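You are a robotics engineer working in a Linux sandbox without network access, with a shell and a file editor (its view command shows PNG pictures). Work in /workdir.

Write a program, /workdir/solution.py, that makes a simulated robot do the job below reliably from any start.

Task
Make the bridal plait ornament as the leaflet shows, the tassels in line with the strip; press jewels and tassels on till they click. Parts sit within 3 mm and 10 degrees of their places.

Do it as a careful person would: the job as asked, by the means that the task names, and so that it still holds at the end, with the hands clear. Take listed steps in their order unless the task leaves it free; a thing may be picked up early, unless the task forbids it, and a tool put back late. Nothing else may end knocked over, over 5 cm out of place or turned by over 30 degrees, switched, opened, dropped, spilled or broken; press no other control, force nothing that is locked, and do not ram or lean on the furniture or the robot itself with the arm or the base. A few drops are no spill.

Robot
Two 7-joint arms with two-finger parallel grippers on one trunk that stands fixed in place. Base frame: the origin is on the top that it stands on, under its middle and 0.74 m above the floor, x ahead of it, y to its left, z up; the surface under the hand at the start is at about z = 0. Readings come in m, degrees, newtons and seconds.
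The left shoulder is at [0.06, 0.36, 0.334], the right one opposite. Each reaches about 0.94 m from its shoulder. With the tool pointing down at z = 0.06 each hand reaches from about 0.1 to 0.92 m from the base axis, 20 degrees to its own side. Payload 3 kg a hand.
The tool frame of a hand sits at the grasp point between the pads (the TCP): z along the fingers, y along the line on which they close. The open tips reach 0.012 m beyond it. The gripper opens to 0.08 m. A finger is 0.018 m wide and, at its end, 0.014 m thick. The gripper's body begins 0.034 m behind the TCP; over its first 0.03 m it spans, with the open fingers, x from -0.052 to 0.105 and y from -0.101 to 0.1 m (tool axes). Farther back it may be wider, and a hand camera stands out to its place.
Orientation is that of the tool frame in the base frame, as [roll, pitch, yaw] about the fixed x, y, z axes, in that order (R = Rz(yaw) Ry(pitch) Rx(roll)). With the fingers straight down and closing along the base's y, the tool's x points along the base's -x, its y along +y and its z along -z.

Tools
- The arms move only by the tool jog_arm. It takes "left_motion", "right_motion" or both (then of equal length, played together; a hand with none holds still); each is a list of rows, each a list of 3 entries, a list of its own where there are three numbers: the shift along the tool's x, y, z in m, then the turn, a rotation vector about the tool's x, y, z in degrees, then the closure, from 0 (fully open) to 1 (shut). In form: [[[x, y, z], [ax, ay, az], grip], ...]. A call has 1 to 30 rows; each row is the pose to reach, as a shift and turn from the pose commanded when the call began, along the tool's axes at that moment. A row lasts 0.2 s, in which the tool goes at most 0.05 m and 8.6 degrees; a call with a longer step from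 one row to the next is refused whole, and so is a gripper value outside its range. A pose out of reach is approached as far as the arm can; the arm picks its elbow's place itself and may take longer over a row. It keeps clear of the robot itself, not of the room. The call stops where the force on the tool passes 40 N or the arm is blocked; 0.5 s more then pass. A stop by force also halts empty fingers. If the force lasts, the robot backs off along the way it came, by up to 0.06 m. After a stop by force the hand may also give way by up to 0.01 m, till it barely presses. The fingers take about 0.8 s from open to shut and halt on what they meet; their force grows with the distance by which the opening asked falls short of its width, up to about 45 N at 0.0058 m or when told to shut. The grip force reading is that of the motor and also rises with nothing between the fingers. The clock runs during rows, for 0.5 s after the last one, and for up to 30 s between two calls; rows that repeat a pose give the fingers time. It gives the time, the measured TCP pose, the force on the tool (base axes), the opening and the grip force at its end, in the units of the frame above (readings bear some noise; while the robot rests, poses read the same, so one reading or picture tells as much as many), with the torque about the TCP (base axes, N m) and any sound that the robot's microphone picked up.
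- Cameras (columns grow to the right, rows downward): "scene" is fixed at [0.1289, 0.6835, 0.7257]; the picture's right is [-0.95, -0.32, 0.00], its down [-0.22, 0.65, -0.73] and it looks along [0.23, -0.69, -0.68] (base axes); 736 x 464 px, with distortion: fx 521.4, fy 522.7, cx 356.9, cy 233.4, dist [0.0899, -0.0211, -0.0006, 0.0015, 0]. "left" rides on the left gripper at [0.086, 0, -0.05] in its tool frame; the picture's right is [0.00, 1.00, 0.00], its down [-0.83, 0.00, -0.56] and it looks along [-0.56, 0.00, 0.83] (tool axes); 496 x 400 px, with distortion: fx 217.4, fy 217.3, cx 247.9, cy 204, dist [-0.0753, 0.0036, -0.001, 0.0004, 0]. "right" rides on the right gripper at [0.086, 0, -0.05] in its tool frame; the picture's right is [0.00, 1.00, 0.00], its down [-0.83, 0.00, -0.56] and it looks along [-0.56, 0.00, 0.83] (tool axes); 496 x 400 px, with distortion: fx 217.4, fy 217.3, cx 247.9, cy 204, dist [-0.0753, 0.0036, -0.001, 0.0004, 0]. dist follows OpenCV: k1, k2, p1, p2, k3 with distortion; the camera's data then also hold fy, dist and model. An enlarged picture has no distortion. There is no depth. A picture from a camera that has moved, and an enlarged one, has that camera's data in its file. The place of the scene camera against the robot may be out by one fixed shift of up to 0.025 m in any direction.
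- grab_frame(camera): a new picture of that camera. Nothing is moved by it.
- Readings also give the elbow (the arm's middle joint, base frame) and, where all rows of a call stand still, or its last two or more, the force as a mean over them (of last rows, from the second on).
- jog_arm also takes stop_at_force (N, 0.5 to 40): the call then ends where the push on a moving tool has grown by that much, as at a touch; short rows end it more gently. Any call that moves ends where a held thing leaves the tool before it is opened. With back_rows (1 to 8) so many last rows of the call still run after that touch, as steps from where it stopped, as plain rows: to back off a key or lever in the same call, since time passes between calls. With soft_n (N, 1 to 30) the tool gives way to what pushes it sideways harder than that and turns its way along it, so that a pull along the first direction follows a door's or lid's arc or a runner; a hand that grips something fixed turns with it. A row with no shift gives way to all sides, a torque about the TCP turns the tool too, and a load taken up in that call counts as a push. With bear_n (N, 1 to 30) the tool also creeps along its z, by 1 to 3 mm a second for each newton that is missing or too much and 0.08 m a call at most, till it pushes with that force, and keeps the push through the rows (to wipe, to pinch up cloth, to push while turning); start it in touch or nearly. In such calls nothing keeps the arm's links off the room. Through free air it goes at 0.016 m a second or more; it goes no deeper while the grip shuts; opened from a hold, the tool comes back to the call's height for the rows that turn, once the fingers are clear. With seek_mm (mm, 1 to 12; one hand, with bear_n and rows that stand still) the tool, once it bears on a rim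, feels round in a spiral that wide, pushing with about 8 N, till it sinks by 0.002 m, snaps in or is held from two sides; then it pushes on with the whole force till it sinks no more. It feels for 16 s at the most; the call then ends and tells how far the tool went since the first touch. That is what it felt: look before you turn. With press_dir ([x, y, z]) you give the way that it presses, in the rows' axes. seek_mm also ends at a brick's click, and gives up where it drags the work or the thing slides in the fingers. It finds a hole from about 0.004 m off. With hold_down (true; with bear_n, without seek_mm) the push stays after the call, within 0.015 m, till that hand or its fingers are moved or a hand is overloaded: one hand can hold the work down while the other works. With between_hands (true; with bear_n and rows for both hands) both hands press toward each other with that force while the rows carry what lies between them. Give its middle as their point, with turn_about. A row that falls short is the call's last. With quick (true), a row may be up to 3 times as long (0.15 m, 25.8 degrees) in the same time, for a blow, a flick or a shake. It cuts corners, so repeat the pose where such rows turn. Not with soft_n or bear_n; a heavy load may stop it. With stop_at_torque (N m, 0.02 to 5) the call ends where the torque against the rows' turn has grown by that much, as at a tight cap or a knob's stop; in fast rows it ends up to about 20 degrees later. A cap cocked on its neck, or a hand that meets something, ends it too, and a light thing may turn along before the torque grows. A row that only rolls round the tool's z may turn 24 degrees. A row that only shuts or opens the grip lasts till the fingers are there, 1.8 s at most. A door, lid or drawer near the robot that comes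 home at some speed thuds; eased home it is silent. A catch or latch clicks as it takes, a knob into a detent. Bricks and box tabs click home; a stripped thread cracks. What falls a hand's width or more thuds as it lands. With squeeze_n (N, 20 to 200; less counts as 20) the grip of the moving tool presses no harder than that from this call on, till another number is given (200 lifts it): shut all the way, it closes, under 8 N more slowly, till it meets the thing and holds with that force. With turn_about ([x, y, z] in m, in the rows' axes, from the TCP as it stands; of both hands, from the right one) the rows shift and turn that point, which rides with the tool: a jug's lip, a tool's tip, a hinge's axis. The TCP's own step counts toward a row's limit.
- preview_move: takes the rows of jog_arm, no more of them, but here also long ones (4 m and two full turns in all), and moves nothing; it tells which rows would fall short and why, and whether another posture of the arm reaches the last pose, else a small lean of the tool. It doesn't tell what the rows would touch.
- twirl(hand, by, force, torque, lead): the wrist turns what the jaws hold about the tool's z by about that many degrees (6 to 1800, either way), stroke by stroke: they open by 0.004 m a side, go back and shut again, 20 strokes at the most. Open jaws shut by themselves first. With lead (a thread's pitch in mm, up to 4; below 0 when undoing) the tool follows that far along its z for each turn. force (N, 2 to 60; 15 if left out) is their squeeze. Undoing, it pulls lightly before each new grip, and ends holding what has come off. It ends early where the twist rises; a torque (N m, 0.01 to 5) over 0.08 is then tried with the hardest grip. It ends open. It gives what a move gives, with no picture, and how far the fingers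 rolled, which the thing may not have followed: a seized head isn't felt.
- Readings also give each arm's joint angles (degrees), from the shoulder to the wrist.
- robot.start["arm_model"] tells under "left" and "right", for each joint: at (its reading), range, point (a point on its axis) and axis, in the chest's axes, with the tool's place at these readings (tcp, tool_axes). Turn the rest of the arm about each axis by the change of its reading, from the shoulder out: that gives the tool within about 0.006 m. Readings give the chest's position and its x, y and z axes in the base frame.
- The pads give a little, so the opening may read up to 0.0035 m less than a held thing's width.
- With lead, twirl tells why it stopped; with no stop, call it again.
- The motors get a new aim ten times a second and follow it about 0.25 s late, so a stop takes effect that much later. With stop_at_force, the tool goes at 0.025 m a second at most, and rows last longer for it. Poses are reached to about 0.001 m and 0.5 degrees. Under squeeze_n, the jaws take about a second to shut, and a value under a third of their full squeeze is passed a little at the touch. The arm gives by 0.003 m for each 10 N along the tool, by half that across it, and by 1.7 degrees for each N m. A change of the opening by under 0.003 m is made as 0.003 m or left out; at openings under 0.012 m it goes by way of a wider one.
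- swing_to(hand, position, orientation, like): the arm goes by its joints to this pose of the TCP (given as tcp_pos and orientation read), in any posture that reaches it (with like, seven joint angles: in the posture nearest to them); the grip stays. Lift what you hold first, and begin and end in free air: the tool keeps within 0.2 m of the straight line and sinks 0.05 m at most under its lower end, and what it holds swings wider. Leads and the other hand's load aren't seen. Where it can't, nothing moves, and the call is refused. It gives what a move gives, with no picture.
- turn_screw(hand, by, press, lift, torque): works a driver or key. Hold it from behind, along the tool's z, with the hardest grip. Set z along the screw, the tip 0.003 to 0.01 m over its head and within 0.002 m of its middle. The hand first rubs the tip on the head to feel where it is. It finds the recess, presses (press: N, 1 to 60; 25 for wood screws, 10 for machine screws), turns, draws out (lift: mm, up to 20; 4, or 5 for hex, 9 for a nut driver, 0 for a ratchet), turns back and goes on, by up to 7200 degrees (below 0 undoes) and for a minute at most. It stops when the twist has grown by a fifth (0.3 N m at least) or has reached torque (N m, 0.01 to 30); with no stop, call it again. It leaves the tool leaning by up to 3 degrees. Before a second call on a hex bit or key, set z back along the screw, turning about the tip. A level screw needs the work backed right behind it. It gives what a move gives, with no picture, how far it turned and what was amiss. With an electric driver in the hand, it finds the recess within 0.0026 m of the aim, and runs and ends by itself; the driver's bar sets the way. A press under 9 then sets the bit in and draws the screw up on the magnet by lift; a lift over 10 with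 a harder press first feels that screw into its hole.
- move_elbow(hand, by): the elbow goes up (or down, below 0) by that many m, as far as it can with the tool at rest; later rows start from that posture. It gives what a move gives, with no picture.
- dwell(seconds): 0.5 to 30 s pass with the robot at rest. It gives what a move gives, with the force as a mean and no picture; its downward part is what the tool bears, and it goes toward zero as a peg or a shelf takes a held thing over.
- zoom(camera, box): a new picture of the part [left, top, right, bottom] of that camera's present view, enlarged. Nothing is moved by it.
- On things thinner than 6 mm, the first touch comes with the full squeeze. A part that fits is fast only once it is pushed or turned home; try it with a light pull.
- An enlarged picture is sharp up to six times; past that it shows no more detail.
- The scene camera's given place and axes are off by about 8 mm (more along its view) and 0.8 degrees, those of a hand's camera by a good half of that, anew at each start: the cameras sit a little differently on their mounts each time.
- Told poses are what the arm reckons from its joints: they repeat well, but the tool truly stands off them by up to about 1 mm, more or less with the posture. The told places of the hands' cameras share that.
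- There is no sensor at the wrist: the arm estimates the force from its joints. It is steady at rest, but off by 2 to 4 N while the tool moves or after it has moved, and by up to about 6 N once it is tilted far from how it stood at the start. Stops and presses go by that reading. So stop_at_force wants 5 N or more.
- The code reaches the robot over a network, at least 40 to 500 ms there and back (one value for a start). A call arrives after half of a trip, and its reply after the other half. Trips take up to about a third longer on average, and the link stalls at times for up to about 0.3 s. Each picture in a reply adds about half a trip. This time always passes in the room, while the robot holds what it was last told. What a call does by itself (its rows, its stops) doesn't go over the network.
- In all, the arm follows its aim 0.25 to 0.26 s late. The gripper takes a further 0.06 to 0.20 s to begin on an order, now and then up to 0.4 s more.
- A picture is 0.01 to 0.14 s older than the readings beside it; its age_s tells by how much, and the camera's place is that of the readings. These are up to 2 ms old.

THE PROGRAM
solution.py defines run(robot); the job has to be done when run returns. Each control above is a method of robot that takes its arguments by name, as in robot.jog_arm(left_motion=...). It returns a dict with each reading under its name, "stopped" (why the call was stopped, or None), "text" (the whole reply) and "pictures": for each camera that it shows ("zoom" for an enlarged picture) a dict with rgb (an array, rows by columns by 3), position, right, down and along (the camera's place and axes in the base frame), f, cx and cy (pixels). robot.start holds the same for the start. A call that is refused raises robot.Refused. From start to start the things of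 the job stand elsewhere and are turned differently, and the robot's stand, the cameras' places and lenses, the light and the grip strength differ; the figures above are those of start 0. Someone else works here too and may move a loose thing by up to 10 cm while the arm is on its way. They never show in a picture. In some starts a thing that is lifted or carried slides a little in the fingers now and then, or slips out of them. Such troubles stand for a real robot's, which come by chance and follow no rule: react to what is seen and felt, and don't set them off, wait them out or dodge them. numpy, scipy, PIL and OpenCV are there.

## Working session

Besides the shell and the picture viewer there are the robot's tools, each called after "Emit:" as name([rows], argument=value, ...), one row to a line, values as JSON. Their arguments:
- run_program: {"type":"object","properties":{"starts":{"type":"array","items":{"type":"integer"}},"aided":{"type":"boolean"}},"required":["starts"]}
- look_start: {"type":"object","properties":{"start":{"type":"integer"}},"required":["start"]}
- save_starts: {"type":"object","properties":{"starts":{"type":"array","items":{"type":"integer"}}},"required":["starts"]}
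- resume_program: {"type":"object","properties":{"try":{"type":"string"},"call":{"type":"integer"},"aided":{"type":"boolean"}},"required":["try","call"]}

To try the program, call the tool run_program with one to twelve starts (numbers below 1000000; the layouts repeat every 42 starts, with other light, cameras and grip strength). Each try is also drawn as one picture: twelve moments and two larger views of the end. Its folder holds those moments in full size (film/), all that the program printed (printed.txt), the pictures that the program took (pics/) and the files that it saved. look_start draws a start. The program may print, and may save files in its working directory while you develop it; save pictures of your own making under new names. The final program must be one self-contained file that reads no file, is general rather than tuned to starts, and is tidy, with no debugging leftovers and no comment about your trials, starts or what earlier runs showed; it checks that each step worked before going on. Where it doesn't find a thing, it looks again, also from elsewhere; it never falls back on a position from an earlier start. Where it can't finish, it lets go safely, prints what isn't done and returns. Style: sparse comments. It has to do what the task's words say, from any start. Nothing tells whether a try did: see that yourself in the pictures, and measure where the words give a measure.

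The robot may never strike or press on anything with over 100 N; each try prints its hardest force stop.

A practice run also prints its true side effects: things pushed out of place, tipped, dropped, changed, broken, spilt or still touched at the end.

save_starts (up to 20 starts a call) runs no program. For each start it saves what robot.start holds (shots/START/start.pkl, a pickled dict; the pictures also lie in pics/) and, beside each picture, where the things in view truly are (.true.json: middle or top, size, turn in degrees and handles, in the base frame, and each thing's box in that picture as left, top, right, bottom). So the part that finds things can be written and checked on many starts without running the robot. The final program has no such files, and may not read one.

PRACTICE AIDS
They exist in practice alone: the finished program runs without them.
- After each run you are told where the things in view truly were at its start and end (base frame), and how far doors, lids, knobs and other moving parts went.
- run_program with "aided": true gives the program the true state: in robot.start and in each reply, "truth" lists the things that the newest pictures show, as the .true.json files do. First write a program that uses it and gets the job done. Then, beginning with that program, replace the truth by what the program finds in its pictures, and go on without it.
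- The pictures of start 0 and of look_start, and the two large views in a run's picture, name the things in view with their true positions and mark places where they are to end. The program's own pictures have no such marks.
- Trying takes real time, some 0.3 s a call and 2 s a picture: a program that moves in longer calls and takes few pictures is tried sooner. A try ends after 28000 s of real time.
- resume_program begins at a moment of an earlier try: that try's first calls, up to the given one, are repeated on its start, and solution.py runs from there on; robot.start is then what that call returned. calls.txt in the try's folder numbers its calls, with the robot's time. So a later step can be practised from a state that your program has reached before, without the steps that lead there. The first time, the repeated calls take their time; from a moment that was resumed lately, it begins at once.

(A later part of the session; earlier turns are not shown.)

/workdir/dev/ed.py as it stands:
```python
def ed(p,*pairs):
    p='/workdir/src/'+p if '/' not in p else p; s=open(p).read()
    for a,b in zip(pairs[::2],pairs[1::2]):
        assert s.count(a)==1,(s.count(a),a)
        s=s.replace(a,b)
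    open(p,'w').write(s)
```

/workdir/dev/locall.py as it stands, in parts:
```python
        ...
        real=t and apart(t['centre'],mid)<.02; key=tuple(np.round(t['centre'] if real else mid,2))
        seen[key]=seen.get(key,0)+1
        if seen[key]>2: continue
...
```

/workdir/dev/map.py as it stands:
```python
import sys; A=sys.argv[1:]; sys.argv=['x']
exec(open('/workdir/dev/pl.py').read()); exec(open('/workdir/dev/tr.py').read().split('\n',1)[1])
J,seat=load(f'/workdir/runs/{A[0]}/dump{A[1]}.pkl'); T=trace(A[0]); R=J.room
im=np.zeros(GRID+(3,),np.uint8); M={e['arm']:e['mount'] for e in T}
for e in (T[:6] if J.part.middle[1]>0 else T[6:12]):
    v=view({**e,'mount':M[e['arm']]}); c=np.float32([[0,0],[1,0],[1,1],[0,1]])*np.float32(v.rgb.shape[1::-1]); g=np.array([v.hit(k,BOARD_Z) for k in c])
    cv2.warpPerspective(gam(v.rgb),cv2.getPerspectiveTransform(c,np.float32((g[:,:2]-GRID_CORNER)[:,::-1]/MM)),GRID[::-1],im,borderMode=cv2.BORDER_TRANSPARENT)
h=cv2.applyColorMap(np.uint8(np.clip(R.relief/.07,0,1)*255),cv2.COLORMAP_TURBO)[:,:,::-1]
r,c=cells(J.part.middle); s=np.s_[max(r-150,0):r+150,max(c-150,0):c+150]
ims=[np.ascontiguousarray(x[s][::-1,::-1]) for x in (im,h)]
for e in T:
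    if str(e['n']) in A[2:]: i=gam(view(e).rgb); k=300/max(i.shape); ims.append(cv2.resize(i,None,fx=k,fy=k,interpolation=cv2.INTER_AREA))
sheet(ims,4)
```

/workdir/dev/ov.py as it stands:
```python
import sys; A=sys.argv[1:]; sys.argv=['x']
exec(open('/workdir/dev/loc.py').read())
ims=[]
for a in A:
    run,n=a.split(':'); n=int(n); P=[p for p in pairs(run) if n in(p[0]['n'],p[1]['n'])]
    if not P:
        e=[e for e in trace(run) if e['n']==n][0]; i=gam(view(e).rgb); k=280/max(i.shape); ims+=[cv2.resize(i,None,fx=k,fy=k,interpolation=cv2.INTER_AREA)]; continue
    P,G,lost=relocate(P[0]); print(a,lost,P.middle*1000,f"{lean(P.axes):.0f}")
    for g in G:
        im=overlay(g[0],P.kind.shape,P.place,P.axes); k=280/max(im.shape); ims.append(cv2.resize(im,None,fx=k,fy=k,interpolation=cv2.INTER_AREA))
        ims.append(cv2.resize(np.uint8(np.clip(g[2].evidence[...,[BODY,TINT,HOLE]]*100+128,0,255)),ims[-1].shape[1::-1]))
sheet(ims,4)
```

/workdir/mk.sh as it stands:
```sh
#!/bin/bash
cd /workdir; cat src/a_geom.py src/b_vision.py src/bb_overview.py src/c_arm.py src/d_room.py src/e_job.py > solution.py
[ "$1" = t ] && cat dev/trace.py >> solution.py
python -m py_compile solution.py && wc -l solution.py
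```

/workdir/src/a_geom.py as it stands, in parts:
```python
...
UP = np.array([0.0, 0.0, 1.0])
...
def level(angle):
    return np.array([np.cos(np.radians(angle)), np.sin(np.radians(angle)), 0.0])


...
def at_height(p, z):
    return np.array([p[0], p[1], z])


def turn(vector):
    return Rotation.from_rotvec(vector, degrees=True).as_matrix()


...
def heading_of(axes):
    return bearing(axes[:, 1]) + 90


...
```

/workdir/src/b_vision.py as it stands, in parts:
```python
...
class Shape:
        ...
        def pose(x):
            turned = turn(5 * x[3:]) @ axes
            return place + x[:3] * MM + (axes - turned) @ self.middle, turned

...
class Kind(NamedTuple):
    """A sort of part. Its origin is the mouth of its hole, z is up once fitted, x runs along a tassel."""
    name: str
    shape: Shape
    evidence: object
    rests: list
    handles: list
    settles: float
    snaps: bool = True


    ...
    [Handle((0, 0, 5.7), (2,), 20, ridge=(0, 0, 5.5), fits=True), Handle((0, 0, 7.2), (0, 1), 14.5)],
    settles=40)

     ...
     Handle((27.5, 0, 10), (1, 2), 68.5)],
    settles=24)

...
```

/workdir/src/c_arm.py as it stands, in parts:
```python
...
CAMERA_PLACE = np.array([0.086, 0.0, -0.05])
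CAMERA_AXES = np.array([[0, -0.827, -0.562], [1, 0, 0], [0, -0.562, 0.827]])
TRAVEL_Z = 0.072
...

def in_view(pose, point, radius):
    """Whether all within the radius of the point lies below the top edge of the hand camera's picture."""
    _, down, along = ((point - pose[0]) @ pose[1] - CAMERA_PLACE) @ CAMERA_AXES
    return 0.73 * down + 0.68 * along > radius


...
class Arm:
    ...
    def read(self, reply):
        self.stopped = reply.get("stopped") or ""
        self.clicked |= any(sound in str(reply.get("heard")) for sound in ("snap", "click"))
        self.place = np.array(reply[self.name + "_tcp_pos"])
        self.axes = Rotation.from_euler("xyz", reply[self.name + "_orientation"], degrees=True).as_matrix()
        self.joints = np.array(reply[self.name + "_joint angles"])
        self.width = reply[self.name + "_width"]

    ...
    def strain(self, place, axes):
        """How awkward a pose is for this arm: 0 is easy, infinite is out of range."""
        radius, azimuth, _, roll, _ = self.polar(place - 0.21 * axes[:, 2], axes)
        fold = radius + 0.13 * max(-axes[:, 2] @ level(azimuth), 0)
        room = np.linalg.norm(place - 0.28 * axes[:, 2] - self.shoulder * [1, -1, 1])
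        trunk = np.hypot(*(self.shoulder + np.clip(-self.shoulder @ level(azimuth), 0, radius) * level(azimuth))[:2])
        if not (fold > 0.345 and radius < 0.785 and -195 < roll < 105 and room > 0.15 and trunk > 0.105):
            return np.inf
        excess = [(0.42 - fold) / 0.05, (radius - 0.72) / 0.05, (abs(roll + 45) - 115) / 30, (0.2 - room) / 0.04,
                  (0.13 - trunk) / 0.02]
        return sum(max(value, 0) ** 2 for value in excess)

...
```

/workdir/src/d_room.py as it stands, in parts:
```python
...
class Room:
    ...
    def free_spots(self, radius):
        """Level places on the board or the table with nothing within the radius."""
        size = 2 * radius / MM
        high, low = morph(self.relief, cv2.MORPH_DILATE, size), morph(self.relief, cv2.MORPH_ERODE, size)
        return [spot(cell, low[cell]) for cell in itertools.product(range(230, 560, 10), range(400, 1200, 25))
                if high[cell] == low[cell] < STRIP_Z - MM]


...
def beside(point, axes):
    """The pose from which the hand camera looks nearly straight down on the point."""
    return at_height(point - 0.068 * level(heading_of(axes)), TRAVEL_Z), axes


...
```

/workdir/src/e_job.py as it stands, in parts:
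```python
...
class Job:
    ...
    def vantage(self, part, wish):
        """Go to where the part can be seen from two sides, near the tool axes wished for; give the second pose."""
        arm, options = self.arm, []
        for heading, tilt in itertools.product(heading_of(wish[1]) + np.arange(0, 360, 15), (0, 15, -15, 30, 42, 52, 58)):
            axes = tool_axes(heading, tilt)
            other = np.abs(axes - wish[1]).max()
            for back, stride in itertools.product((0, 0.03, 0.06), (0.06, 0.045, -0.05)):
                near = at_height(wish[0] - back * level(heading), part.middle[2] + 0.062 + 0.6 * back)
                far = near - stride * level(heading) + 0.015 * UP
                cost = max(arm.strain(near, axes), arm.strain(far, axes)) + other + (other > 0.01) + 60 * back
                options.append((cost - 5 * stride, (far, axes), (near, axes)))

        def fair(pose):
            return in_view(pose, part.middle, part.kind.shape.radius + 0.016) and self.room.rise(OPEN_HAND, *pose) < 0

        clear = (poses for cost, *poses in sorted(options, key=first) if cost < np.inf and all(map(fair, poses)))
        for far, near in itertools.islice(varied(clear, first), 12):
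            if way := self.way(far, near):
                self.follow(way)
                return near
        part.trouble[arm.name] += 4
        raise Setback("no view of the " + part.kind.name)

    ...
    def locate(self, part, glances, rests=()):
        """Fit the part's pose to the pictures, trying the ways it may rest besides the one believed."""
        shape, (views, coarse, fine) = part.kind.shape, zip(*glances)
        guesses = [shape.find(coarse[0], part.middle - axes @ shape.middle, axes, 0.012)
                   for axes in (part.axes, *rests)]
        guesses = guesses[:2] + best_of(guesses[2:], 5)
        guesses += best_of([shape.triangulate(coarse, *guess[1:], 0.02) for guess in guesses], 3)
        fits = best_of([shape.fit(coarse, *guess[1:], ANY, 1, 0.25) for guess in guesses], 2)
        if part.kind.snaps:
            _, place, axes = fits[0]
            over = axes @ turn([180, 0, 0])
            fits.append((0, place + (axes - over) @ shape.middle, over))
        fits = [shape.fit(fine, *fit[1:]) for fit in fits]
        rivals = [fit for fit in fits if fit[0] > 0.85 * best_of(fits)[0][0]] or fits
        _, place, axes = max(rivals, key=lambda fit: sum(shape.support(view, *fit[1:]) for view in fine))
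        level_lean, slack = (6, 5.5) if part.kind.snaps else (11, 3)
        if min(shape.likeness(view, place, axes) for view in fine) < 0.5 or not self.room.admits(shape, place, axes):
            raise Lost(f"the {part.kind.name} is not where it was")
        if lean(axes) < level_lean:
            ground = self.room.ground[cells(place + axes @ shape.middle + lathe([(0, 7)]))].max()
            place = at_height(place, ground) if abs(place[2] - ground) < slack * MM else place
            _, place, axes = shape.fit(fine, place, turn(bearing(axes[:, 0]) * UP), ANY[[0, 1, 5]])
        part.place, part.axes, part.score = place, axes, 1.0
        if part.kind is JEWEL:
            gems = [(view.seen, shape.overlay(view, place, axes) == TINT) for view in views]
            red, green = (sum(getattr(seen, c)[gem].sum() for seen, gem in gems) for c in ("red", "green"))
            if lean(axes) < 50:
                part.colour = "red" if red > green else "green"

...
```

View /workdir/dev/t.png

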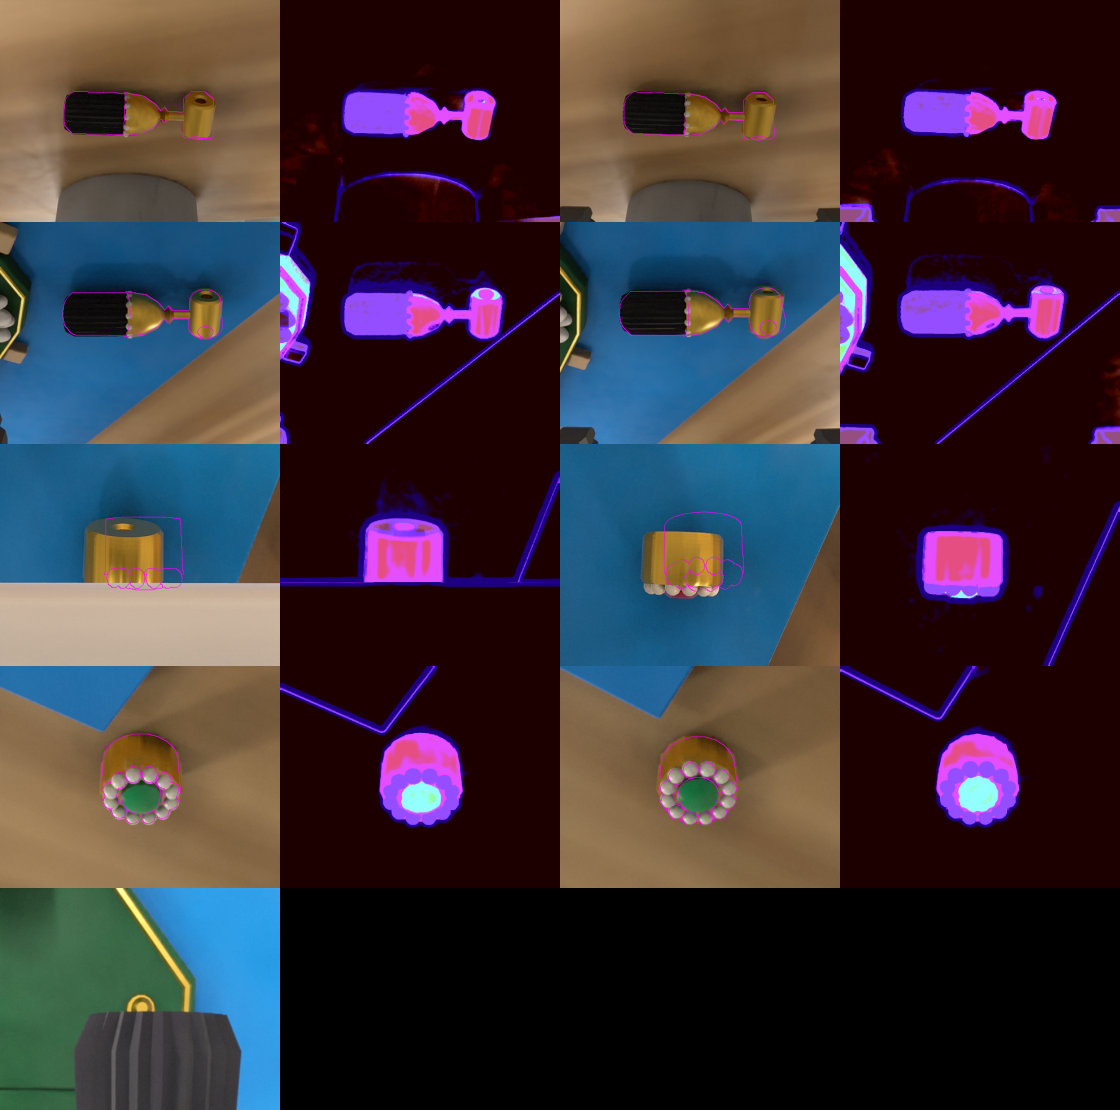

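```bash
cd /workdir && python - <<'E'
exec(open('dev/ed.py').read())
ed('c_arm.py','''def in_view(pose, point, radius):
    """Whether all within the radius of the point lies below the top edge of the hand camera's picture."""
    _, down, along = ((point - pose[0]) @ pose[1] - CAMERA_PLACE) @ CAMERA_AXES
    return 0.73 * down + 0.68 * along > radius
''','''def in_view(pose, points):
    """Whether the hand camera sees the points well between its picture's top edge and the hand."""
    _, down, along = (((points - pose[0]) @ pose[1] - CAMERA_PLACE) @ CAMERA_AXES).T
    return np.minimum(0.68 * along + 0.73 * down, 0.57 * along - 0.82 * down).min() > 0.016
''','(0.13 - trunk) / 0.02]','(0.15 - trunk) / 0.025]')
ed('d_room.py','''    return at_height(point - 0.068 * level(heading_of(axes)), TRAVEL_Z), axes''','''    return at_height(point - (0.068 + 0.1 * max(axes[2, 0], 0)) * level(heading_of(axes)), TRAVEL_Z), axes''',
'"""The pose from which the hand camera looks nearly straight down on the point."""','"""The pose from which the hand camera looks steeply down on the point, past what the hand holds."""',
'range(230, 560, 10)','range(250, 560, 10)')
ed('e_job.py','(0.06, 0.045, -0.05))','(0.06, 0.045, -0.06))','far = near - stride * level(heading) + 0.015 * UP','far = near + stride * (UP / 4 - level(heading))',
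'cost - 5 * stride','cost - 10 * stride',
'in_view(pose, part.middle, part.kind.shape.radius + 0.016)','in_view(pose, np.vstack(part.pieces))',
'''        if part.kind.snaps:
            _, place, axes = fits[0]
            over = axes @ turn([180, 0, 0])
            fits.append((0, place + (axes - over) @ shape.middle, over))
''','''        _, place, axes = fits[0]
        for rolled in (axes @ turn([roll, 0, 0]) for roll in part.kind.lookalikes):
            fits.append((0, place + (axes - rolled) @ shape.middle, rolled))
''')
ed('b_vision.py','''    snaps: bool = True
''','''    lookalikes: tuple = ()
    snaps: bool = True
''','settles=40)','settles=40, lookalikes=(180,))','settles=24)','settles=24, lookalikes=(45, 90, 135, 180, 225, 270, 315))')
E
sed -i 's/^        seen\[key\]=/        if B[-1] in ("tassel","jewel") and k.name!=B[-1]: continue\n&/' dev/locall.py
(python dev/locall.py 0 03 02 tassel > /tmp/a.txt 2>&1 &  python dev/locall.py 1 03 02 tassel > /tmp/b.txt 2>&1; wait); cat /tmp/a.txt /tmp/b.txt | tr -s ' '
```

```text
032_start40 399 tassel LOST [-1.8 -9.5 13. ] lean 0/1 0.02
030_start2 460 tassel [0.8 0.3 2.2] lean 125/108 0.84
027_start3 483 tassel [-0.2 -1. -0.6] lean 67/108 0.87
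025_start6 547 tassel [ 0.7 -0.1 0.2] lean 126/108 0.87
025_start6 607 tassel [ 1.7 0.1 -0.6] lean 0/1 0.85
tassel 77 [0.45 0.66 0.79 0.9 ]
039_start24 361 tassel FALSE [162. 237. 11.] 0.94 [-1. -1. -1.]
037_start4 428 tassel [-0.3 2. -0.6] lean 0/1 0.91
030_start12 393 tassel FALSE [271. 160. 23.] 0.73 [ 0. -0. -1.]
tassel 73 [0.69 0.75 0.83 0.91]
```

```bash
cd /workdir && ./mk.sh t
```

```text
1661 solution.py
```

Emit:
run_program(starts=[29,31,32,33,34,35], aided=true)

```text
start 29: the program ran to its end; ended at 801 s after 549 calls; force stops 0; side effects: none; picture: runs/040_start29/film.png
truly, at the start (base frame, m): large bud wreath middle [0.448, -0.013, 0.028], turned -90.0 degrees; large bud wreath middle [0.448, 0.242, 0.028], turned -59.0 degrees; medium bud wreath middle [0.448, -0.183, 0.028], turned -28.0 degrees; medium bud wreath middle [0.448, 0.157, 0.028], turned 3.0 degrees; small bud wreath middle [0.448, -0.098, 0.028], turned 34.0 degrees; small bud wreath middle [0.448, 0.072, 0.028], turned 65.0 degrees; jewel middle [0.181, -0.016, 0.007], turned -63.0 degrees; jewel middle [0.308, 0.161, 0.019], turned 36.0 degrees; jewel middle [0.212, -0.361, 0.012], turned -6.0 degrees; jewel middle [0.206, -0.311, 0.01], turned -85.0 degrees; jewel middle [0.204, -0.245, 0.007], turned 31.0 degrees; jewel middle [0.224, 0.027, 0.019], turned 2.0 degrees; tassel middle [0.244, 0.276, 0.022], turned -124.0 degrees; tassel middle [0.339, 0.267, 0.022], turned 61.0 degrees; tassel middle [0.193, 0.123, 0.01], turned -58.0 degrees; silk kerchief middle [0.363, 0.459, 0.026], its own corners [[0.255, 0.44, 0.064], [0.275, 0.555, 0.0], [0.503, 0.421, 0.001], [0.413, 0.335, 0.036]], 27% lying open
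truly, at the end (base frame, m): large bud wreath middle [0.352, -0.247, 0.025], turned -136.0 degrees; large bud wreath middle [0.352, -0.183, 0.025], turned -104.0 degrees; medium bud wreath middle [0.352, -0.123, 0.025], turned 1.0 degrees; medium bud wreath middle [0.352, -0.069, 0.025], turned 33.0 degrees; small bud wreath middle [0.352, -0.018, 0.025], turned 79.0 degrees; small bud wreath middle [0.352, 0.028, 0.025], turned 34.0 degrees; jewel middle [0.352, -0.018, 0.038], turned -78.0 degrees; jewel middle [0.352, -0.068, 0.038], turned 21.0 degrees; jewel middle [0.352, -0.247, 0.038], turned 61.0 degrees; jewel middle [0.352, -0.183, 0.038], turned 90.0 degrees; jewel middle [0.352, -0.123, 0.038], turned 77.0 degrees; jewel middle [0.352, 0.028, 0.038], turned 2.0 degrees; tassel middle [0.378, 0.098, 0.031], turned -89.0 degrees; tassel middle [0.327, 0.098, 0.031], turned -90.0 degrees; tassel middle [0.352, 0.128, 0.031], turned -90.0 degrees
The ornament is complete.

start 31: the program ran to its end; ended at 783 s after 538 calls; force stops 0; side effects: none; picture: runs/040_start31/film.png
truly, at the start (base frame, m): large bud wreath middle [0.448, -0.013, 0.028], turned -90.0 degrees; large bud wreath middle [0.448, 0.242, 0.028], turned -59.0 degrees; medium bud wreath middle [0.448, -0.183, 0.028], turned -28.0 degrees; medium bud wreath middle [0.448, 0.157, 0.028], turned 3.0 degrees; small bud wreath middle [0.448, -0.098, 0.028], turned 34.0 degrees; small bud wreath middle [0.448, 0.072, 0.028], turned 65.0 degrees; jewel middle [0.436, -0.292, 0.019], turned 53.0 degrees; jewel middle [0.189, 0.159, 0.007], turned -21.0 degrees; jewel middle [0.248, -0.255, 0.019], turned 126.0 degrees; jewel middle [0.204, -0.022, 0.007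], turned -1.0 degrees; jewel middle [0.187, -0.158, 0.007], turned 59.0 degrees; jewel middle [0.3, -0.406, 0.007], turned 45.0 degrees; tassel middle [0.336, 0.246, 0.022], turned -153.0 degrees; tassel middle [0.291, 0.172, 0.022], turned 25.0 degrees; tassel middle [0.199, 0.268, 0.01], turned 112.0 degrees; plait strip middle [0.353, -0.09, 0.025], turned -90.0 degrees
truly, at the end (base frame, m): large bud wreath middle [0.354, -0.25, 0.025], turned -148.0 degrees; large bud wreath middle [0.353, -0.186, 0.025], turned -102.0 degrees; medium bud wreath middle [0.353, -0.126, 0.025], turned 2.0 degrees; medium bud wreath middle [0.352, -0.071, 0.025], turned -26.0 degrees; small bud wreath middle [0.352, -0.021, 0.025], turned 80.0 degrees; small bud wreath middle [0.352, 0.025, 0.025], turned 34.0 degrees; jewel middle [0.354, -0.25, 0.038], turned 39.0 degrees; jewel middle [0.352, -0.071, 0.038], turned 1.0 degrees; jewel middle [0.353, -0.126, 0.038], turned 141.0 degrees; jewel middle [0.352, 0.025, 0.038], turned 75.0 degrees; jewel middle [0.352, -0.021, 0.038], turned 90.0 degrees; jewel middle [0.353, -0.186, 0.038], turned -44.0 degrees; tassel middle [0.325, 0.095, 0.031], turned -90.0 degrees; tassel middle [0.35, 0.125, 0.031], turned -89.0 degrees; tassel middle [0.377, 0.095, 0.031], turned -90.0 degrees
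The ornament is complete.

start 32: the program ran to its end; ended at 632 s after 484 calls; force stops 0; side effects: none; picture: runs/040_start32/film.png
truly, at the start (base frame, m): large bud wreath middle [0.448, -0.013, 0.028], turned -90.0 degrees; large bud wreath middle [0.448, 0.242, 0.028], turned -59.0 degrees; medium bud wreath middle [0.448, -0.183, 0.028], turned -28.0 degrees; medium bud wreath middle [0.448, 0.157, 0.028], turned 3.0 degrees; small bud wreath middle [0.448, -0.098, 0.028], turned 34.0 degrees; small bud wreath middle [0.448, 0.072, 0.028], turned 65.0 degrees; jewel middle [0.167, 0.179, 0.007], turned -24.0 degrees; jewel middle [0.198, 0.138, 0.007], turned 131.0 degrees; jewel middle [0.254, -0.383, 0.007], turned 154.0 degrees; jewel middle [0.289, -0.295, 0.019], turned -98.0 degrees; jewel middle [0.257, 0.021, 0.019], turned -149.0 degrees; jewel middle [0.163, -0.161, 0.007], turned 23.0 degrees; tassel middle [0.235, 0.293, 0.022], turned 179.0 degrees; tassel middle [0.239, 0.201, 0.022], turned 98.0 degrees; tassel middle [0.181, 0.054, 0.01], turned 162.0 degrees; plait ornament leaflet middle [0.609, -0.032, 0.133], turned -92.0 degrees
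truly, at the end (base frame, m): large bud wreath middle [0.351, -0.249, 0.025], turned -148.0 degrees; large bud wreath middle [0.351, -0.184, 0.025], turned -104.0 degrees; medium bud wreath middle [0.352, -0.125, 0.025], turned 16.0 degrees; medium bud wreath middle [0.352, -0.07, 0.025], turned -20.0 degrees; small bud wreath middle [0.353, -0.02, 0.025], turned 78.0 degrees; small bud wreath middle [0.353, 0.026, 0.025], turned 109.0 degrees; jewel middle [0.351, -0.248, 0.038], turned 20.0 degrees; jewel middle [0.353, 0.027, 0.038], turned 70.0 degrees; jewel middle [0.352, -0.125, 0.038], turned 160.0 degrees; jewel middle [0.351, -0.184, 0.038], turned -98.0 degrees; jewel middle [0.352, -0.019, 0.038], turned -164.0 degrees; jewel middle [0.352, -0.07, 0.038], turned 53.0 degrees; tassel middle [0.38, 0.096, 0.031], turned -91.0 degrees; tassel middle [0.354, 0.126, 0.031], turned -91.0 degrees; tassel middle [0.327, 0.096, 0.031], turned -91.0 degrees
The ornament is complete.

start 33: the program ran to its end; ended at 1123 s after 765 calls; force stops 0; side effects: none; picture: runs/040_start33/film.png
truly, at the start (base frame, m): large bud wreath middle [0.448, 0.087, 0.028], turned -90.0 degrees; large bud wreath middle [0.448, 0.342, 0.028], turned -59.0 degrees; medium bud wreath middle [0.448, -0.083, 0.028], turned -28.0 degrees; medium bud wreath middle [0.448, 0.257, 0.028], turned 3.0 degrees; small bud wreath middle [0.448, 0.002, 0.028], turned 34.0 degrees; small bud wreath middle [0.448, 0.172, 0.028], turned 65.0 degrees; jewel middle [0.172, 0.143, 0.007], turned -49.0 degrees; jewel middle [0.259, -0.098, 0.019], turned 148.0 degrees; jewel middle [0.228, 0.026, 0.019], turned -115.0 degrees; jewel middle [0.208, 0.13, 0.01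], turned 93.0 degrees; jewel middle [0.163, -0.204, 0.007], turned -86.0 degrees; jewel middle [0.191, -0.08, 0.007], turned -153.0 degrees; tassel middle [0.19, 0.233, 0.01], turned 51.0 degrees; tassel middle [0.267, 0.148, 0.022], turned 81.0 degrees; plait ornament leaflet middle [0.615, 0.055, 0.133], turned -91.0 degrees; plait strip middle [0.353, 0.01, 0.025], turned -90.0 degrees
truly, at the end (base frame, m): large bud wreath middle [0.351, -0.148, 0.025], turned -135.0 degrees; large bud wreath middle [0.351, -0.084, 0.025], turned -120.0 degrees; medium bud wreath middle [0.351, -0.024, 0.025], turned 17.0 degrees; medium bud wreath middle [0.351, 0.031, 0.025], turned -12.0 degrees; small bud wreath middle [0.352, 0.081, 0.025], turned 79.0 degrees; small bud wreath middle [0.352, 0.127, 0.025], turned 110.0 degrees; jewel middle [0.351, -0.024, 0.038], turned -79.0 degrees; jewel middle [0.352, 0.127, 0.038], turned 163.0 degrees; jewel middle [0.352, 0.081, 0.038], turned -100.0 degrees; jewel middle [0.351, -0.084, 0.038], turned 166.0 degrees; jewel middle [0.351, -0.148, 0.038], turned -71.0 degrees; jewel middle [0.352, 0.031, 0.038], turned -122.0 degrees; tassel middle [0.19, 0.233, 0.01], turned 51.0 degrees; tassel middle [0.353, 0.227, 0.031], turned -90.0 degrees; tassel middle [0.327, 0.197, 0.031], turned -91.0 degrees
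Not done: tassel 3

start 34: the program ran to its end; ended at 874 s after 566 calls; force stops 0; side effects: none; picture: runs/040_start34/film.png
truly, at the start (base frame, m): large bud wreath middle [0.448, -0.013, 0.028], turned -90.0 degrees; large bud wreath middle [0.448, 0.242, 0.028], turned -59.0 degrees; medium bud wreath middle [0.448, -0.183, 0.028], turned -28.0 degrees; medium bud wreath middle [0.448, 0.157, 0.028], turned 3.0 degrees; small bud wreath middle [0.448, -0.098, 0.028], turned 34.0 degrees; small bud wreath middle [0.448, 0.072, 0.028], turned 65.0 degrees; jewel middle [0.317, 0.142, 0.019], turned 162.0 degrees; jewel middle [0.257, -0.311, 0.019], turned -92.0 degrees; jewel middle [0.173, -0.282, 0.007], turned -159.0 degrees; jewel middle [0.246, 0.027, 0.019], turned 98.0 degrees; jewel middle [0.203, -0.13, 0.01], turned -97.0 degrees; jewel middle [0.176, -0.065, 0.007], turned 90.0 degrees; tassel middle [0.19, 0.22, 0.01], turned 70.0 degrees; tassel middle [0.206, 0.11, 0.01], turned -80.0 degrees; tassel middle [0.174, 0.054, 0.01], turned -100.0 degrees; plait ornament leaflet middle [0.615, -0.023, 0.133], turned -88.0 degrees
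truly, at the end (base frame, m): large bud wreath middle [0.353, -0.242, 0.025], turned -150.0 degrees; large bud wreath middle [0.353, -0.178, 0.025], turned -103.0 degrees; medium bud wreath middle [0.353, -0.119, 0.025], turned 1.0 degrees; medium bud wreath middle [0.352, -0.063, 0.025], turned -22.0 degrees; small bud wreath middle [0.352, -0.013, 0.025], turned 64.0 degrees; small bud wreath middle [0.352, 0.033, 0.025], turned 109.0 degrees; jewel middle [0.353, -0.013, 0.038], turned 147.0 degrees; jewel middle [0.353, -0.178, 0.038], turned -77.0 degrees; jewel middle [0.353, -0.118, 0.038], turned -106.0 degrees; jewel middle [0.352, 0.033, 0.038], turned 113.0 degrees; jewel middle [0.353, -0.242, 0.038], turned 120.0 degrees; jewel middle [0.353, -0.063, 0.038], turned 105.0 degrees; tassel middle [0.378, 0.103, 0.031], turned -89.0 degrees; tassel middle [0.352, 0.133, 0.031], turned -90.0 degrees; tassel middle [0.326, 0.102, 0.031], turned -90.0 degrees
The ornament is complete.

start 35: the program ran to its end; ended at 646 s after 483 calls; force stops 0; side effects: none; picture: runs/040_start35/film.png
truly, at the start (base frame, m): large bud wreath middle [0.448, -0.013, 0.028], turned -90.0 degrees; large bud wreath middle [0.448, 0.242, 0.028], turned -59.0 degrees; medium bud wreath middle [0.448, -0.183, 0.028], turned -28.0 degrees; medium bud wreath middle [0.448, 0.157, 0.028], turned 3.0 degrees; small bud wreath middle [0.448, -0.098, 0.028], turned 34.0 degrees; small bud wreath middle [0.448, 0.072, 0.028], turned 65.0 degrees; jewel middle [0.21, -0.114, 0.007], turned 173.0 degrees; jewel middle [0.244, -0.258, 0.019], turned 136.0 degrees; jewel middle [0.289, -0.256, 0.019], turned 161.0 degrees; jewel middle [0.185,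 -0.052, 0.007], turned 17.0 degrees; jewel middle [0.198, 0.012, 0.007], turned -93.0 degrees; jewel middle [0.267, -0.218, 0.019], turned -172.0 degrees; tassel middle [0.345, 0.172, 0.022], turned -2.0 degrees; tassel middle [0.24, 0.289, 0.022], turned -92.0 degrees; tassel middle [0.185, 0.212, 0.01], turned 12.0 degrees; plait ornament leaflet middle [0.618, -0.042, 0.133], turned -88.0 degrees
truly, at the end (base frame, m): large bud wreath middle [0.352, -0.248, 0.025], turned -150.0 degrees; large bud wreath middle [0.351, -0.184, 0.025], turned -104.0 degrees; medium bud wreath middle [0.352, -0.125, 0.025], turned 1.0 degrees; medium bud wreath middle [0.352, -0.07, 0.025], turned -13.0 degrees; small bud wreath middle [0.352, -0.019, 0.025], turned 64.0 degrees; small bud wreath middle [0.352, 0.027, 0.025], turned 94.0 degrees; jewel middle [0.352, -0.125, 0.038], turned -112.0 degrees; jewel middle [0.352, -0.07, 0.038], turned 126.0 degrees; jewel middle [0.352, -0.248, 0.038], turned 177.0 degrees; jewel middle [0.352, -0.184, 0.038], turned -44.0 degrees; jewel middle [0.352, -0.019, 0.038], turned -32.0 degrees; jewel middle [0.352, 0.027, 0.038], turned -157.0 degrees; tassel middle [0.352, 0.126, 0.031], turned -89.0 degrees; tassel middle [0.378, 0.096, 0.031], turned -90.0 degrees; tassel middle [0.326, 0.096, 0.031], turned -89.0 degrees
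The ornament is complete.
```

```bash
cd /workdir && python dev/sum.py 040 400 | grep -v '| stops=3$'
```

```text
##### 040_start29 549  800 END real 1318 cpu 63 MB 507 []
  red jewel 4 | 314:Lost the jewel is not where it was; 332:relay(w20 t58>58)
  green jewel 5 | 373:LOC[0.3, -0.0, 0.5] 103/90; 374:relay(w20 t-15>-25); 391:relay(w20 t42>-25)
  red jewel 6 | 428:relay(w20 t-15>-33); stops=3
  tassel 3 | 513:relay(w68.5 t0>0); stops=3
##### 040_start31 538  782 END real 1315 cpu 70 MB 507 []
  green jewel 3 | 297:relay(w20 t-33>52); 314:relay(w20 t0>52)
  green jewel 5 | 377:relay(w20 t-33>52); 394:relay(w20 t0>52); stops=3
  tassel 3 | 503:relay(w13.5 t-33>-33)
##### 040_start32 484  632 END real 1074 cpu 55 MB 507 []
  tassel 1 | 390:relay(w13.5 t0>0)
  tassel 3 | 450:relay(w20 t0>0)
##### 040_start33 765 1123 END real 1672 cpu 115 MB 507 ['tassel 3']
  green jewel 5 | 328:relay(w20 t-15>52); stops=3
  tassel 2 | 424:Hemmed no way to take the tassel; 435:Hemmed no way to take the tassel; 446:Hemmed no way to take the tassel; 452:relay(w68.5 t46>58); 470:LOC[-0.6, -0.5, 0.1] 118/108; 471:relay(w68.5 t-25>52); 487:relay(w68.5 t0>52); 507:relay(w68.5 t-15>52)
  tassel 3 | 552:Hemmed no way to take the tassel; 563:Hemmed no way to take the tassel; 574:Hemmed no way to take the tassel; 585:Hemmed no way to take the tassel; 596:Hemmed no way to take the tassel; 607:Hemmed no way to take the tassel; 618:Hemmed no way to take the tassel; 629:Hemmed no way to take the tassel; 640:Hemmed no way to take the tassel; 651:Hemmed no way to take the tassel; 662:Hemmed no way to
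##### 040_start34 566  874 END real 1391 cpu 77 MB 507 []
  red jewel 4 | 320:relay(w20 t-25>-25); 345:slide[1.7, 0.4, -0.4]t0
  green jewel 5 | 364:slide[2.8, 0.1, -0.0]t0
  red jewel 6 | 376:relay(w20 t0>52); stops=3
  tassel 1 | 423:LOC[0.1, 0.1, 0.2] 63/72; 423:relay(w68.5 t-15>52)
  tassel 3 | 486:relay(w68.5 t-15>-15); 514:slide[0.1, 0.9, 13.2]t17; 515:Setback the tassel has shifted in the fingers; 535:Slipped stopped in row 5 (right hand): the held thing left the tool; t; stops=3; fits=3
##### 040_start35 483  646 END real 1138 cpu 58 MB 509 []
  green jewel 3 | 284:Lost the jewel is not where it was; 305:slide[2.0, -0.1, -0.4]t0
  green jewel 5 | 339:relay(w20 t-33>52); 354:relay(w20 t-15>52)
```

```bash
cd /workdir && ls && wc -l src/*.py && ls -d runs/* 2>/dev/null | tail -8; cat dev/l.sh; cat mk.sh
```

```text
__pycache__
bak
dev
mk.sh
pics
runs
shots
solution.py
src
start0
  104 src/a_geom.py
  289 src/b_vision.py
  147 src/bb_overview.py
  246 src/c_arm.py
  323 src/d_room.py
  486 src/e_job.py
 1595 total
runs/039_start5
runs/039_start8
runs/040_start29
runs/040_start31
runs/040_start32
runs/040_start33
runs/040_start34
runs/040_start35
#!/bin/bash
# l.sh run start from to
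awk -v a=$3 -v b=$4 '$1>=a && $1<=b' /workdir/runs/$1_start$2/log.txt | sed 's/the force on the tool changed by as much as was asked; the c//; s/true-est//' | tr -s ' ' | awk '/preview/{if(++p>2)next} !/preview/{p=0} {print}' | cut -c1-190
#!/bin/bash
cd /workdir; cat src/a_geom.py src/b_vision.py src/bb_overview.py src/c_arm.py src/d_room.py src/e_job.py > solution.py
[ "$1" = t ] && cat dev/trace.py >> solution.py
python -m py_compile solution.py && wc -l solution.py
```

```bash
cd /workdir && cat src/c_arm.py
```

```text
# ---------------------------------------------------------------- arms

CAMERA_PLACE = np.array([0.086, 0.0, -0.05])
CAMERA_AXES = np.array([[0, -0.827, -0.562], [1, 0, 0], [0, -0.562, 0.827]])
TRAVEL_Z = 0.072
FULL_OPENING = 0.08


class Setback(Exception):
    """A step did not work; the job looks again and retries."""


class Slipped(Setback):
    """The robot felt a part leave the fingers."""


class Mishap(Setback):
    """The room is not as it was mapped: the hand met something hard, or a stud is gone."""


class Obstructed(Setback):
    """Something that is not on the map may be in the way."""


class Lost(Setback):
    """A part is not where it was last seen."""


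class Hemmed(Setback):
    """The fingers cannot get at a part."""


def in_view(pose, points):
    """Whether the hand camera sees the points well between its picture's top edge and the hand."""
    _, down, along = (((points - pose[0]) @ pose[1] - CAMERA_PLACE) @ CAMERA_AXES).T
    return np.minimum(0.68 * along + 0.73 * down, 0.57 * along - 0.82 * down).min() > 0.016


class Chain:
    """Kinematics of one arm, from the robot's own model."""

    def __init__(self, start, name):
        model = {key: np.array(value) for key, value in start["arm_model"][name].items()}
        self.zero, self.tool = model["at"], model["tool_axes"].T
        self.hinges = unit(model["axis"])
        self.points = np.vstack([model["point"], model["tcp"]]) + start["chest position"]

    def forward(self, joints):
        turns = turn(self.hinges * (joints - self.zero)[:, None])
        points, hinges, frame = [self.points[0]], [], np.eye(3)
        for i, link in enumerate(np.diff(self.points, axis=0)):
            hinges.append(frame @ self.hinges[i])
            frame = frame @ turns[i]
            points.append(points[-1] + frame @ link)
        return np.array(points), np.array(hinges), frame @ self.tool

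    def solve(self, place, axes, guess):
        """Joint angles for the pose, with the upper arm's twist kept as guessed."""
        joints, free = np.array(guess, float), [0, 1, 3, 4, 5, 6]
        for _ in range(40):
            points, hinges, frame = self.forward(joints)
            error = np.append(place - points[-1], 0.3 * Rotation.from_matrix(axes @ frame.T).as_rotvec())
            jacobian = np.hstack([np.cross(hinges, points[-1] - points[:-1]), 0.3 * hinges])[free]
            step = np.degrees(np.linalg.solve(jacobian @ jacobian.T + 1e-4 * np.eye(6), jacobian @ error))
            joints[free] += step * min(1, 20 / (np.abs(step).max() + 1e-9))
        return joints


class Arm:
    def __init__(self, robot, name):
        self.robot, self.name = robot, name
        self.chain = Chain(robot.start, name)
        self.side = 1 if name == "left" else -1
        self.shoulder = self.chain.points[0]
        self.lens = robot.start["pictures"][name]
        self.mount, self.cast = np.zeros(6), (0, 0)
        self.opening = FULL_OPENING
        self.parked = self.clicked = False
        self.read(robot.start)
        self.aim = self.pose

    def read(self, reply):
        self.stopped = reply.get("stopped") or ""
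        self.clicked |= any(sound in str(reply.get("heard")) for sound in ("snap", "click"))
        self.place = np.array(reply[self.name + "_tcp_pos"])
        self.axes = Rotation.from_euler("xyz", reply[self.name + "_orientation"], degrees=True).as_matrix()
        self.joints = np.array(reply[self.name + "_joint angles"])
        self.width = reply[self.name + "_width"]

    @property
    def pose(self):
        return self.place, self.axes

    def polar(self, place, axes):
        """Radius, azimuth and height about the shoulder, then wrist roll and tilt."""
        azimuth = bearing(place - self.shoulder)
        roll = wrap(self.side * (bearing(axes[:, 1]) - 90 - azimuth) + 45) - 45
        tilt = np.degrees(np.arctan2(axes[2, 0], -axes[2, 2]))
        return np.array([apart(place, self.shoulder), azimuth, place[2], roll, tilt])

    def route(self, poses, step=0.04, swing=7.0):
        """Poses from here through `poses`, on arcs about the shoulder and within the wrist's roll."""
        out, last = [], self.polar(*self.aim)
        for pose in poses:
            goal = self.polar(*pose)
            d = goal - last
            length = np.linalg.norm([d[0], np.radians(d[1]) * max(goal[0], last[0]), d[2]])
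            angle = np.hypot(d[1] + self.side * d[3], d[4])
            for share in np.linspace(0, 1, int(max(length / step, angle / swing)) + 2)[1:]:
                radius, azimuth, z, roll, tilt = last + share * d
                out.append((at_height(self.shoulder + radius * level(azimuth), z),
                            tool_axes(180 + azimuth + self.side * roll, tilt)))
            last = goal
        return out

    def rows(self, poses):
        """The poses as rows for the robot, with a turn that runs on smoothly past half a revolution."""
        rows, last = [], np.zeros(3)
        for shift, axes in (relative(pose, self.aim) for pose in poses[:30]):
            vector = Rotation.from_matrix(axes).as_rotvec(degrees=True)
            last = min(vector, vector - 360 * unit(vector), key=lambda v: np.linalg.norm(v - last))
            rows.append([shift.tolist(), last.tolist(), 1 - min(self.opening / FULL_OPENING, 1)])
        return {self.name + "_motion": rows}

    def jog(self, poses, **options):
        self.parked = False
        self.read(self.robot.jog_arm(**self.rows(poses), **options))
        self.aim = poses[-1]
        if "as much as was asked" in self.stopped:
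            place, axes = min(poses, key=lambda pose: abs(pose[0][2] - self.place[2]))
            self.aim = at_height(place, self.place[2]), axes
        else:
            self.check_stop()

    def check_stop(self):
        if self.stopped:
            self.aim = self.pose
            raise (Slipped if "left the tool" in self.stopped else Mishap)(self.stopped)

    def move(self, *poses, step=0.04):
        path = self.route(poses, step)
        for row in range(0, len(path), 30):
            self.jog(path[row:row + 30])
            if np.linalg.norm(self.place - self.aim[0]) > 3 * MM:
                self.aim = self.pose
                raise Setback(f"the {self.name} arm fell short")

    def feel(self, goal, force=9, step=0.003):
        """Go straight to the goal, or until the tool meets that force."""
        place, axes = self.aim
        line = np.linspace(place, goal, min(int(np.linalg.norm(goal - place) / step) + 2, 31))[1:]
        self.jog([(point, axes) for point in line], stop_at_force=force)

    def lower(self, z, force=9, step=0.003):
        self.feel(at_height(self.aim[0], z), force, step)

    def ease(self):
        """Take the load off a tool that is pressing down."""
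        if self.place[2] > self.aim[0][2] + MM:
            self.jog([(at_height(self.aim[0], self.place[2]), self.aim[1])])

    def grip(self, opening, rows=1):
        """Drive the jaws to the opening. A soft part that gives way may be reported as having left them."""
        self.opening = opening
        with contextlib.suppress(Slipped):
            self.jog([self.aim] * rows)

    def lift(self, z=TRAVEL_Z):
        place, axes = self.aim
        if place[2] < z - MM:
            heights = [h for h in place[2] + np.array([2, 5, 9, 15, 24]) * MM if h < z]
            self.move(*[(at_height(place, height), axes) for height in [*heights, z]], step=0.015)

    def reaches(self, poses):
        try:
            return "fall short" not in self.robot.preview_move(**self.rows(self.route(poses, 0.2, 50)))["text"]
        except self.robot.Refused:
            return False

    def strain(self, place, axes):
        """How awkward a pose is for this arm: 0 is easy, infinite is out of range."""
        radius, azimuth, _, roll, _ = self.polar(place - 0.21 * axes[:, 2], axes)
        fold = radius + 0.13 * max(-axes[:, 2] @ level(azimuth), 0)
        room = np.linalg.norm(place - 0.28 * axes[:, 2] - self.shoulder * [1, -1, 1])
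        trunk = np.hypot(*(self.shoulder + np.clip(-self.shoulder @ level(azimuth), 0, radius) * level(azimuth))[:2])
        if not (fold > 0.345 and radius < 0.785 and -195 < roll < 105 and room > 0.15 and trunk > 0.105):
            return np.inf
        excess = [(0.42 - fold) / 0.05, (radius - 0.72) / 0.05, (abs(roll + 45) - 115) / 30, (0.2 - room) / 0.04,
                  (0.15 - trunk) / 0.025]
        return sum(max(value, 0) ** 2 for value in excess)

    def twist(self, pose, other):
        """The cost of rolling the wrist from one pose to the other."""
        return abs(self.polar(*pose)[3] - self.polar(*other)[3]) / 150

    def raise_elbow(self):
        if abs(self.joints[2]) > 25:
            with contextlib.suppress(self.robot.Refused):
                self.read(self.robot.move_elbow(hand=self.name, by=0.2))

    def swing(self, place, axes):
        """Go by the joints to a pose in free air, ending with the elbow up."""
        _, azimuth, _, roll, _ = self.polar(place, axes)
        joints = self.chain.solve(place, axes, [-self.side * azimuth, 20, 0, 125, 0, 45, roll])
        orientation = Rotation.from_matrix(axes).as_euler("xyz", degrees=True)
        try:
            self.read(self.robot.swing_to(hand=self.name, position=place.tolist(),
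                                          orientation=orientation.tolist(), like=joints.tolist()))
        except self.robot.Refused:
            return self.move((place, axes))
        self.parked, self.aim = False, (place, axes)
        self.check_stop()

    def home(self, z):
        return np.array([0.29, -0.1 * self.side, z]), tool_axes(180 - 70 * self.side)

    def park(self):
        if not self.parked:
            self.opening = FULL_OPENING
            if self.place[2] < 0.33:
                self.move((at_height(self.aim[0], 0.34), self.aim[1]))
            self.swing(at_height(self.shoulder + [0.47, 0, 0], 0.5), tool_axes(180))
            self.parked = True

    def camera(self):
        axes = self.axes @ CAMERA_AXES
        told = dict(position=self.place + self.axes @ CAMERA_PLACE,
                    right=axes[:, 0], down=axes[:, 1], along=axes[:, 2])
        return View({**self.lens, **told}, self.mount)

    def zoom(self, box):
        picture = self.robot.zoom(camera=self.name, box=[int(v) for v in box])["pictures"]["zoom"]
        return View(picture, self.mount, self.cast)

    def look(self, point, radius):
        """An enlarged picture of what lies within `radius` of the point."""
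        camera = self.camera()
        ring = point + radius * np.array([level(a) for a in range(0, 360, 45)]) @ camera.axes.T
        ideal = (camera.project(ring) - camera.centre) / camera.f
        r2 = np.minimum((ideal ** 2).sum(1, keepdims=True), 3)
        pixels = camera.centre + camera.f * ideal * (1 + self.lens["dist"][0] * r2 + self.lens["dist"][1] * r2 ** 2)
        size = np.array(self.lens["rgb"].shape[1::-1])
        low = np.clip(pixels.min(0), 0, size - 30)
        return self.zoom([*low, *np.clip(pixels.max(0), low + 30, size)])
```

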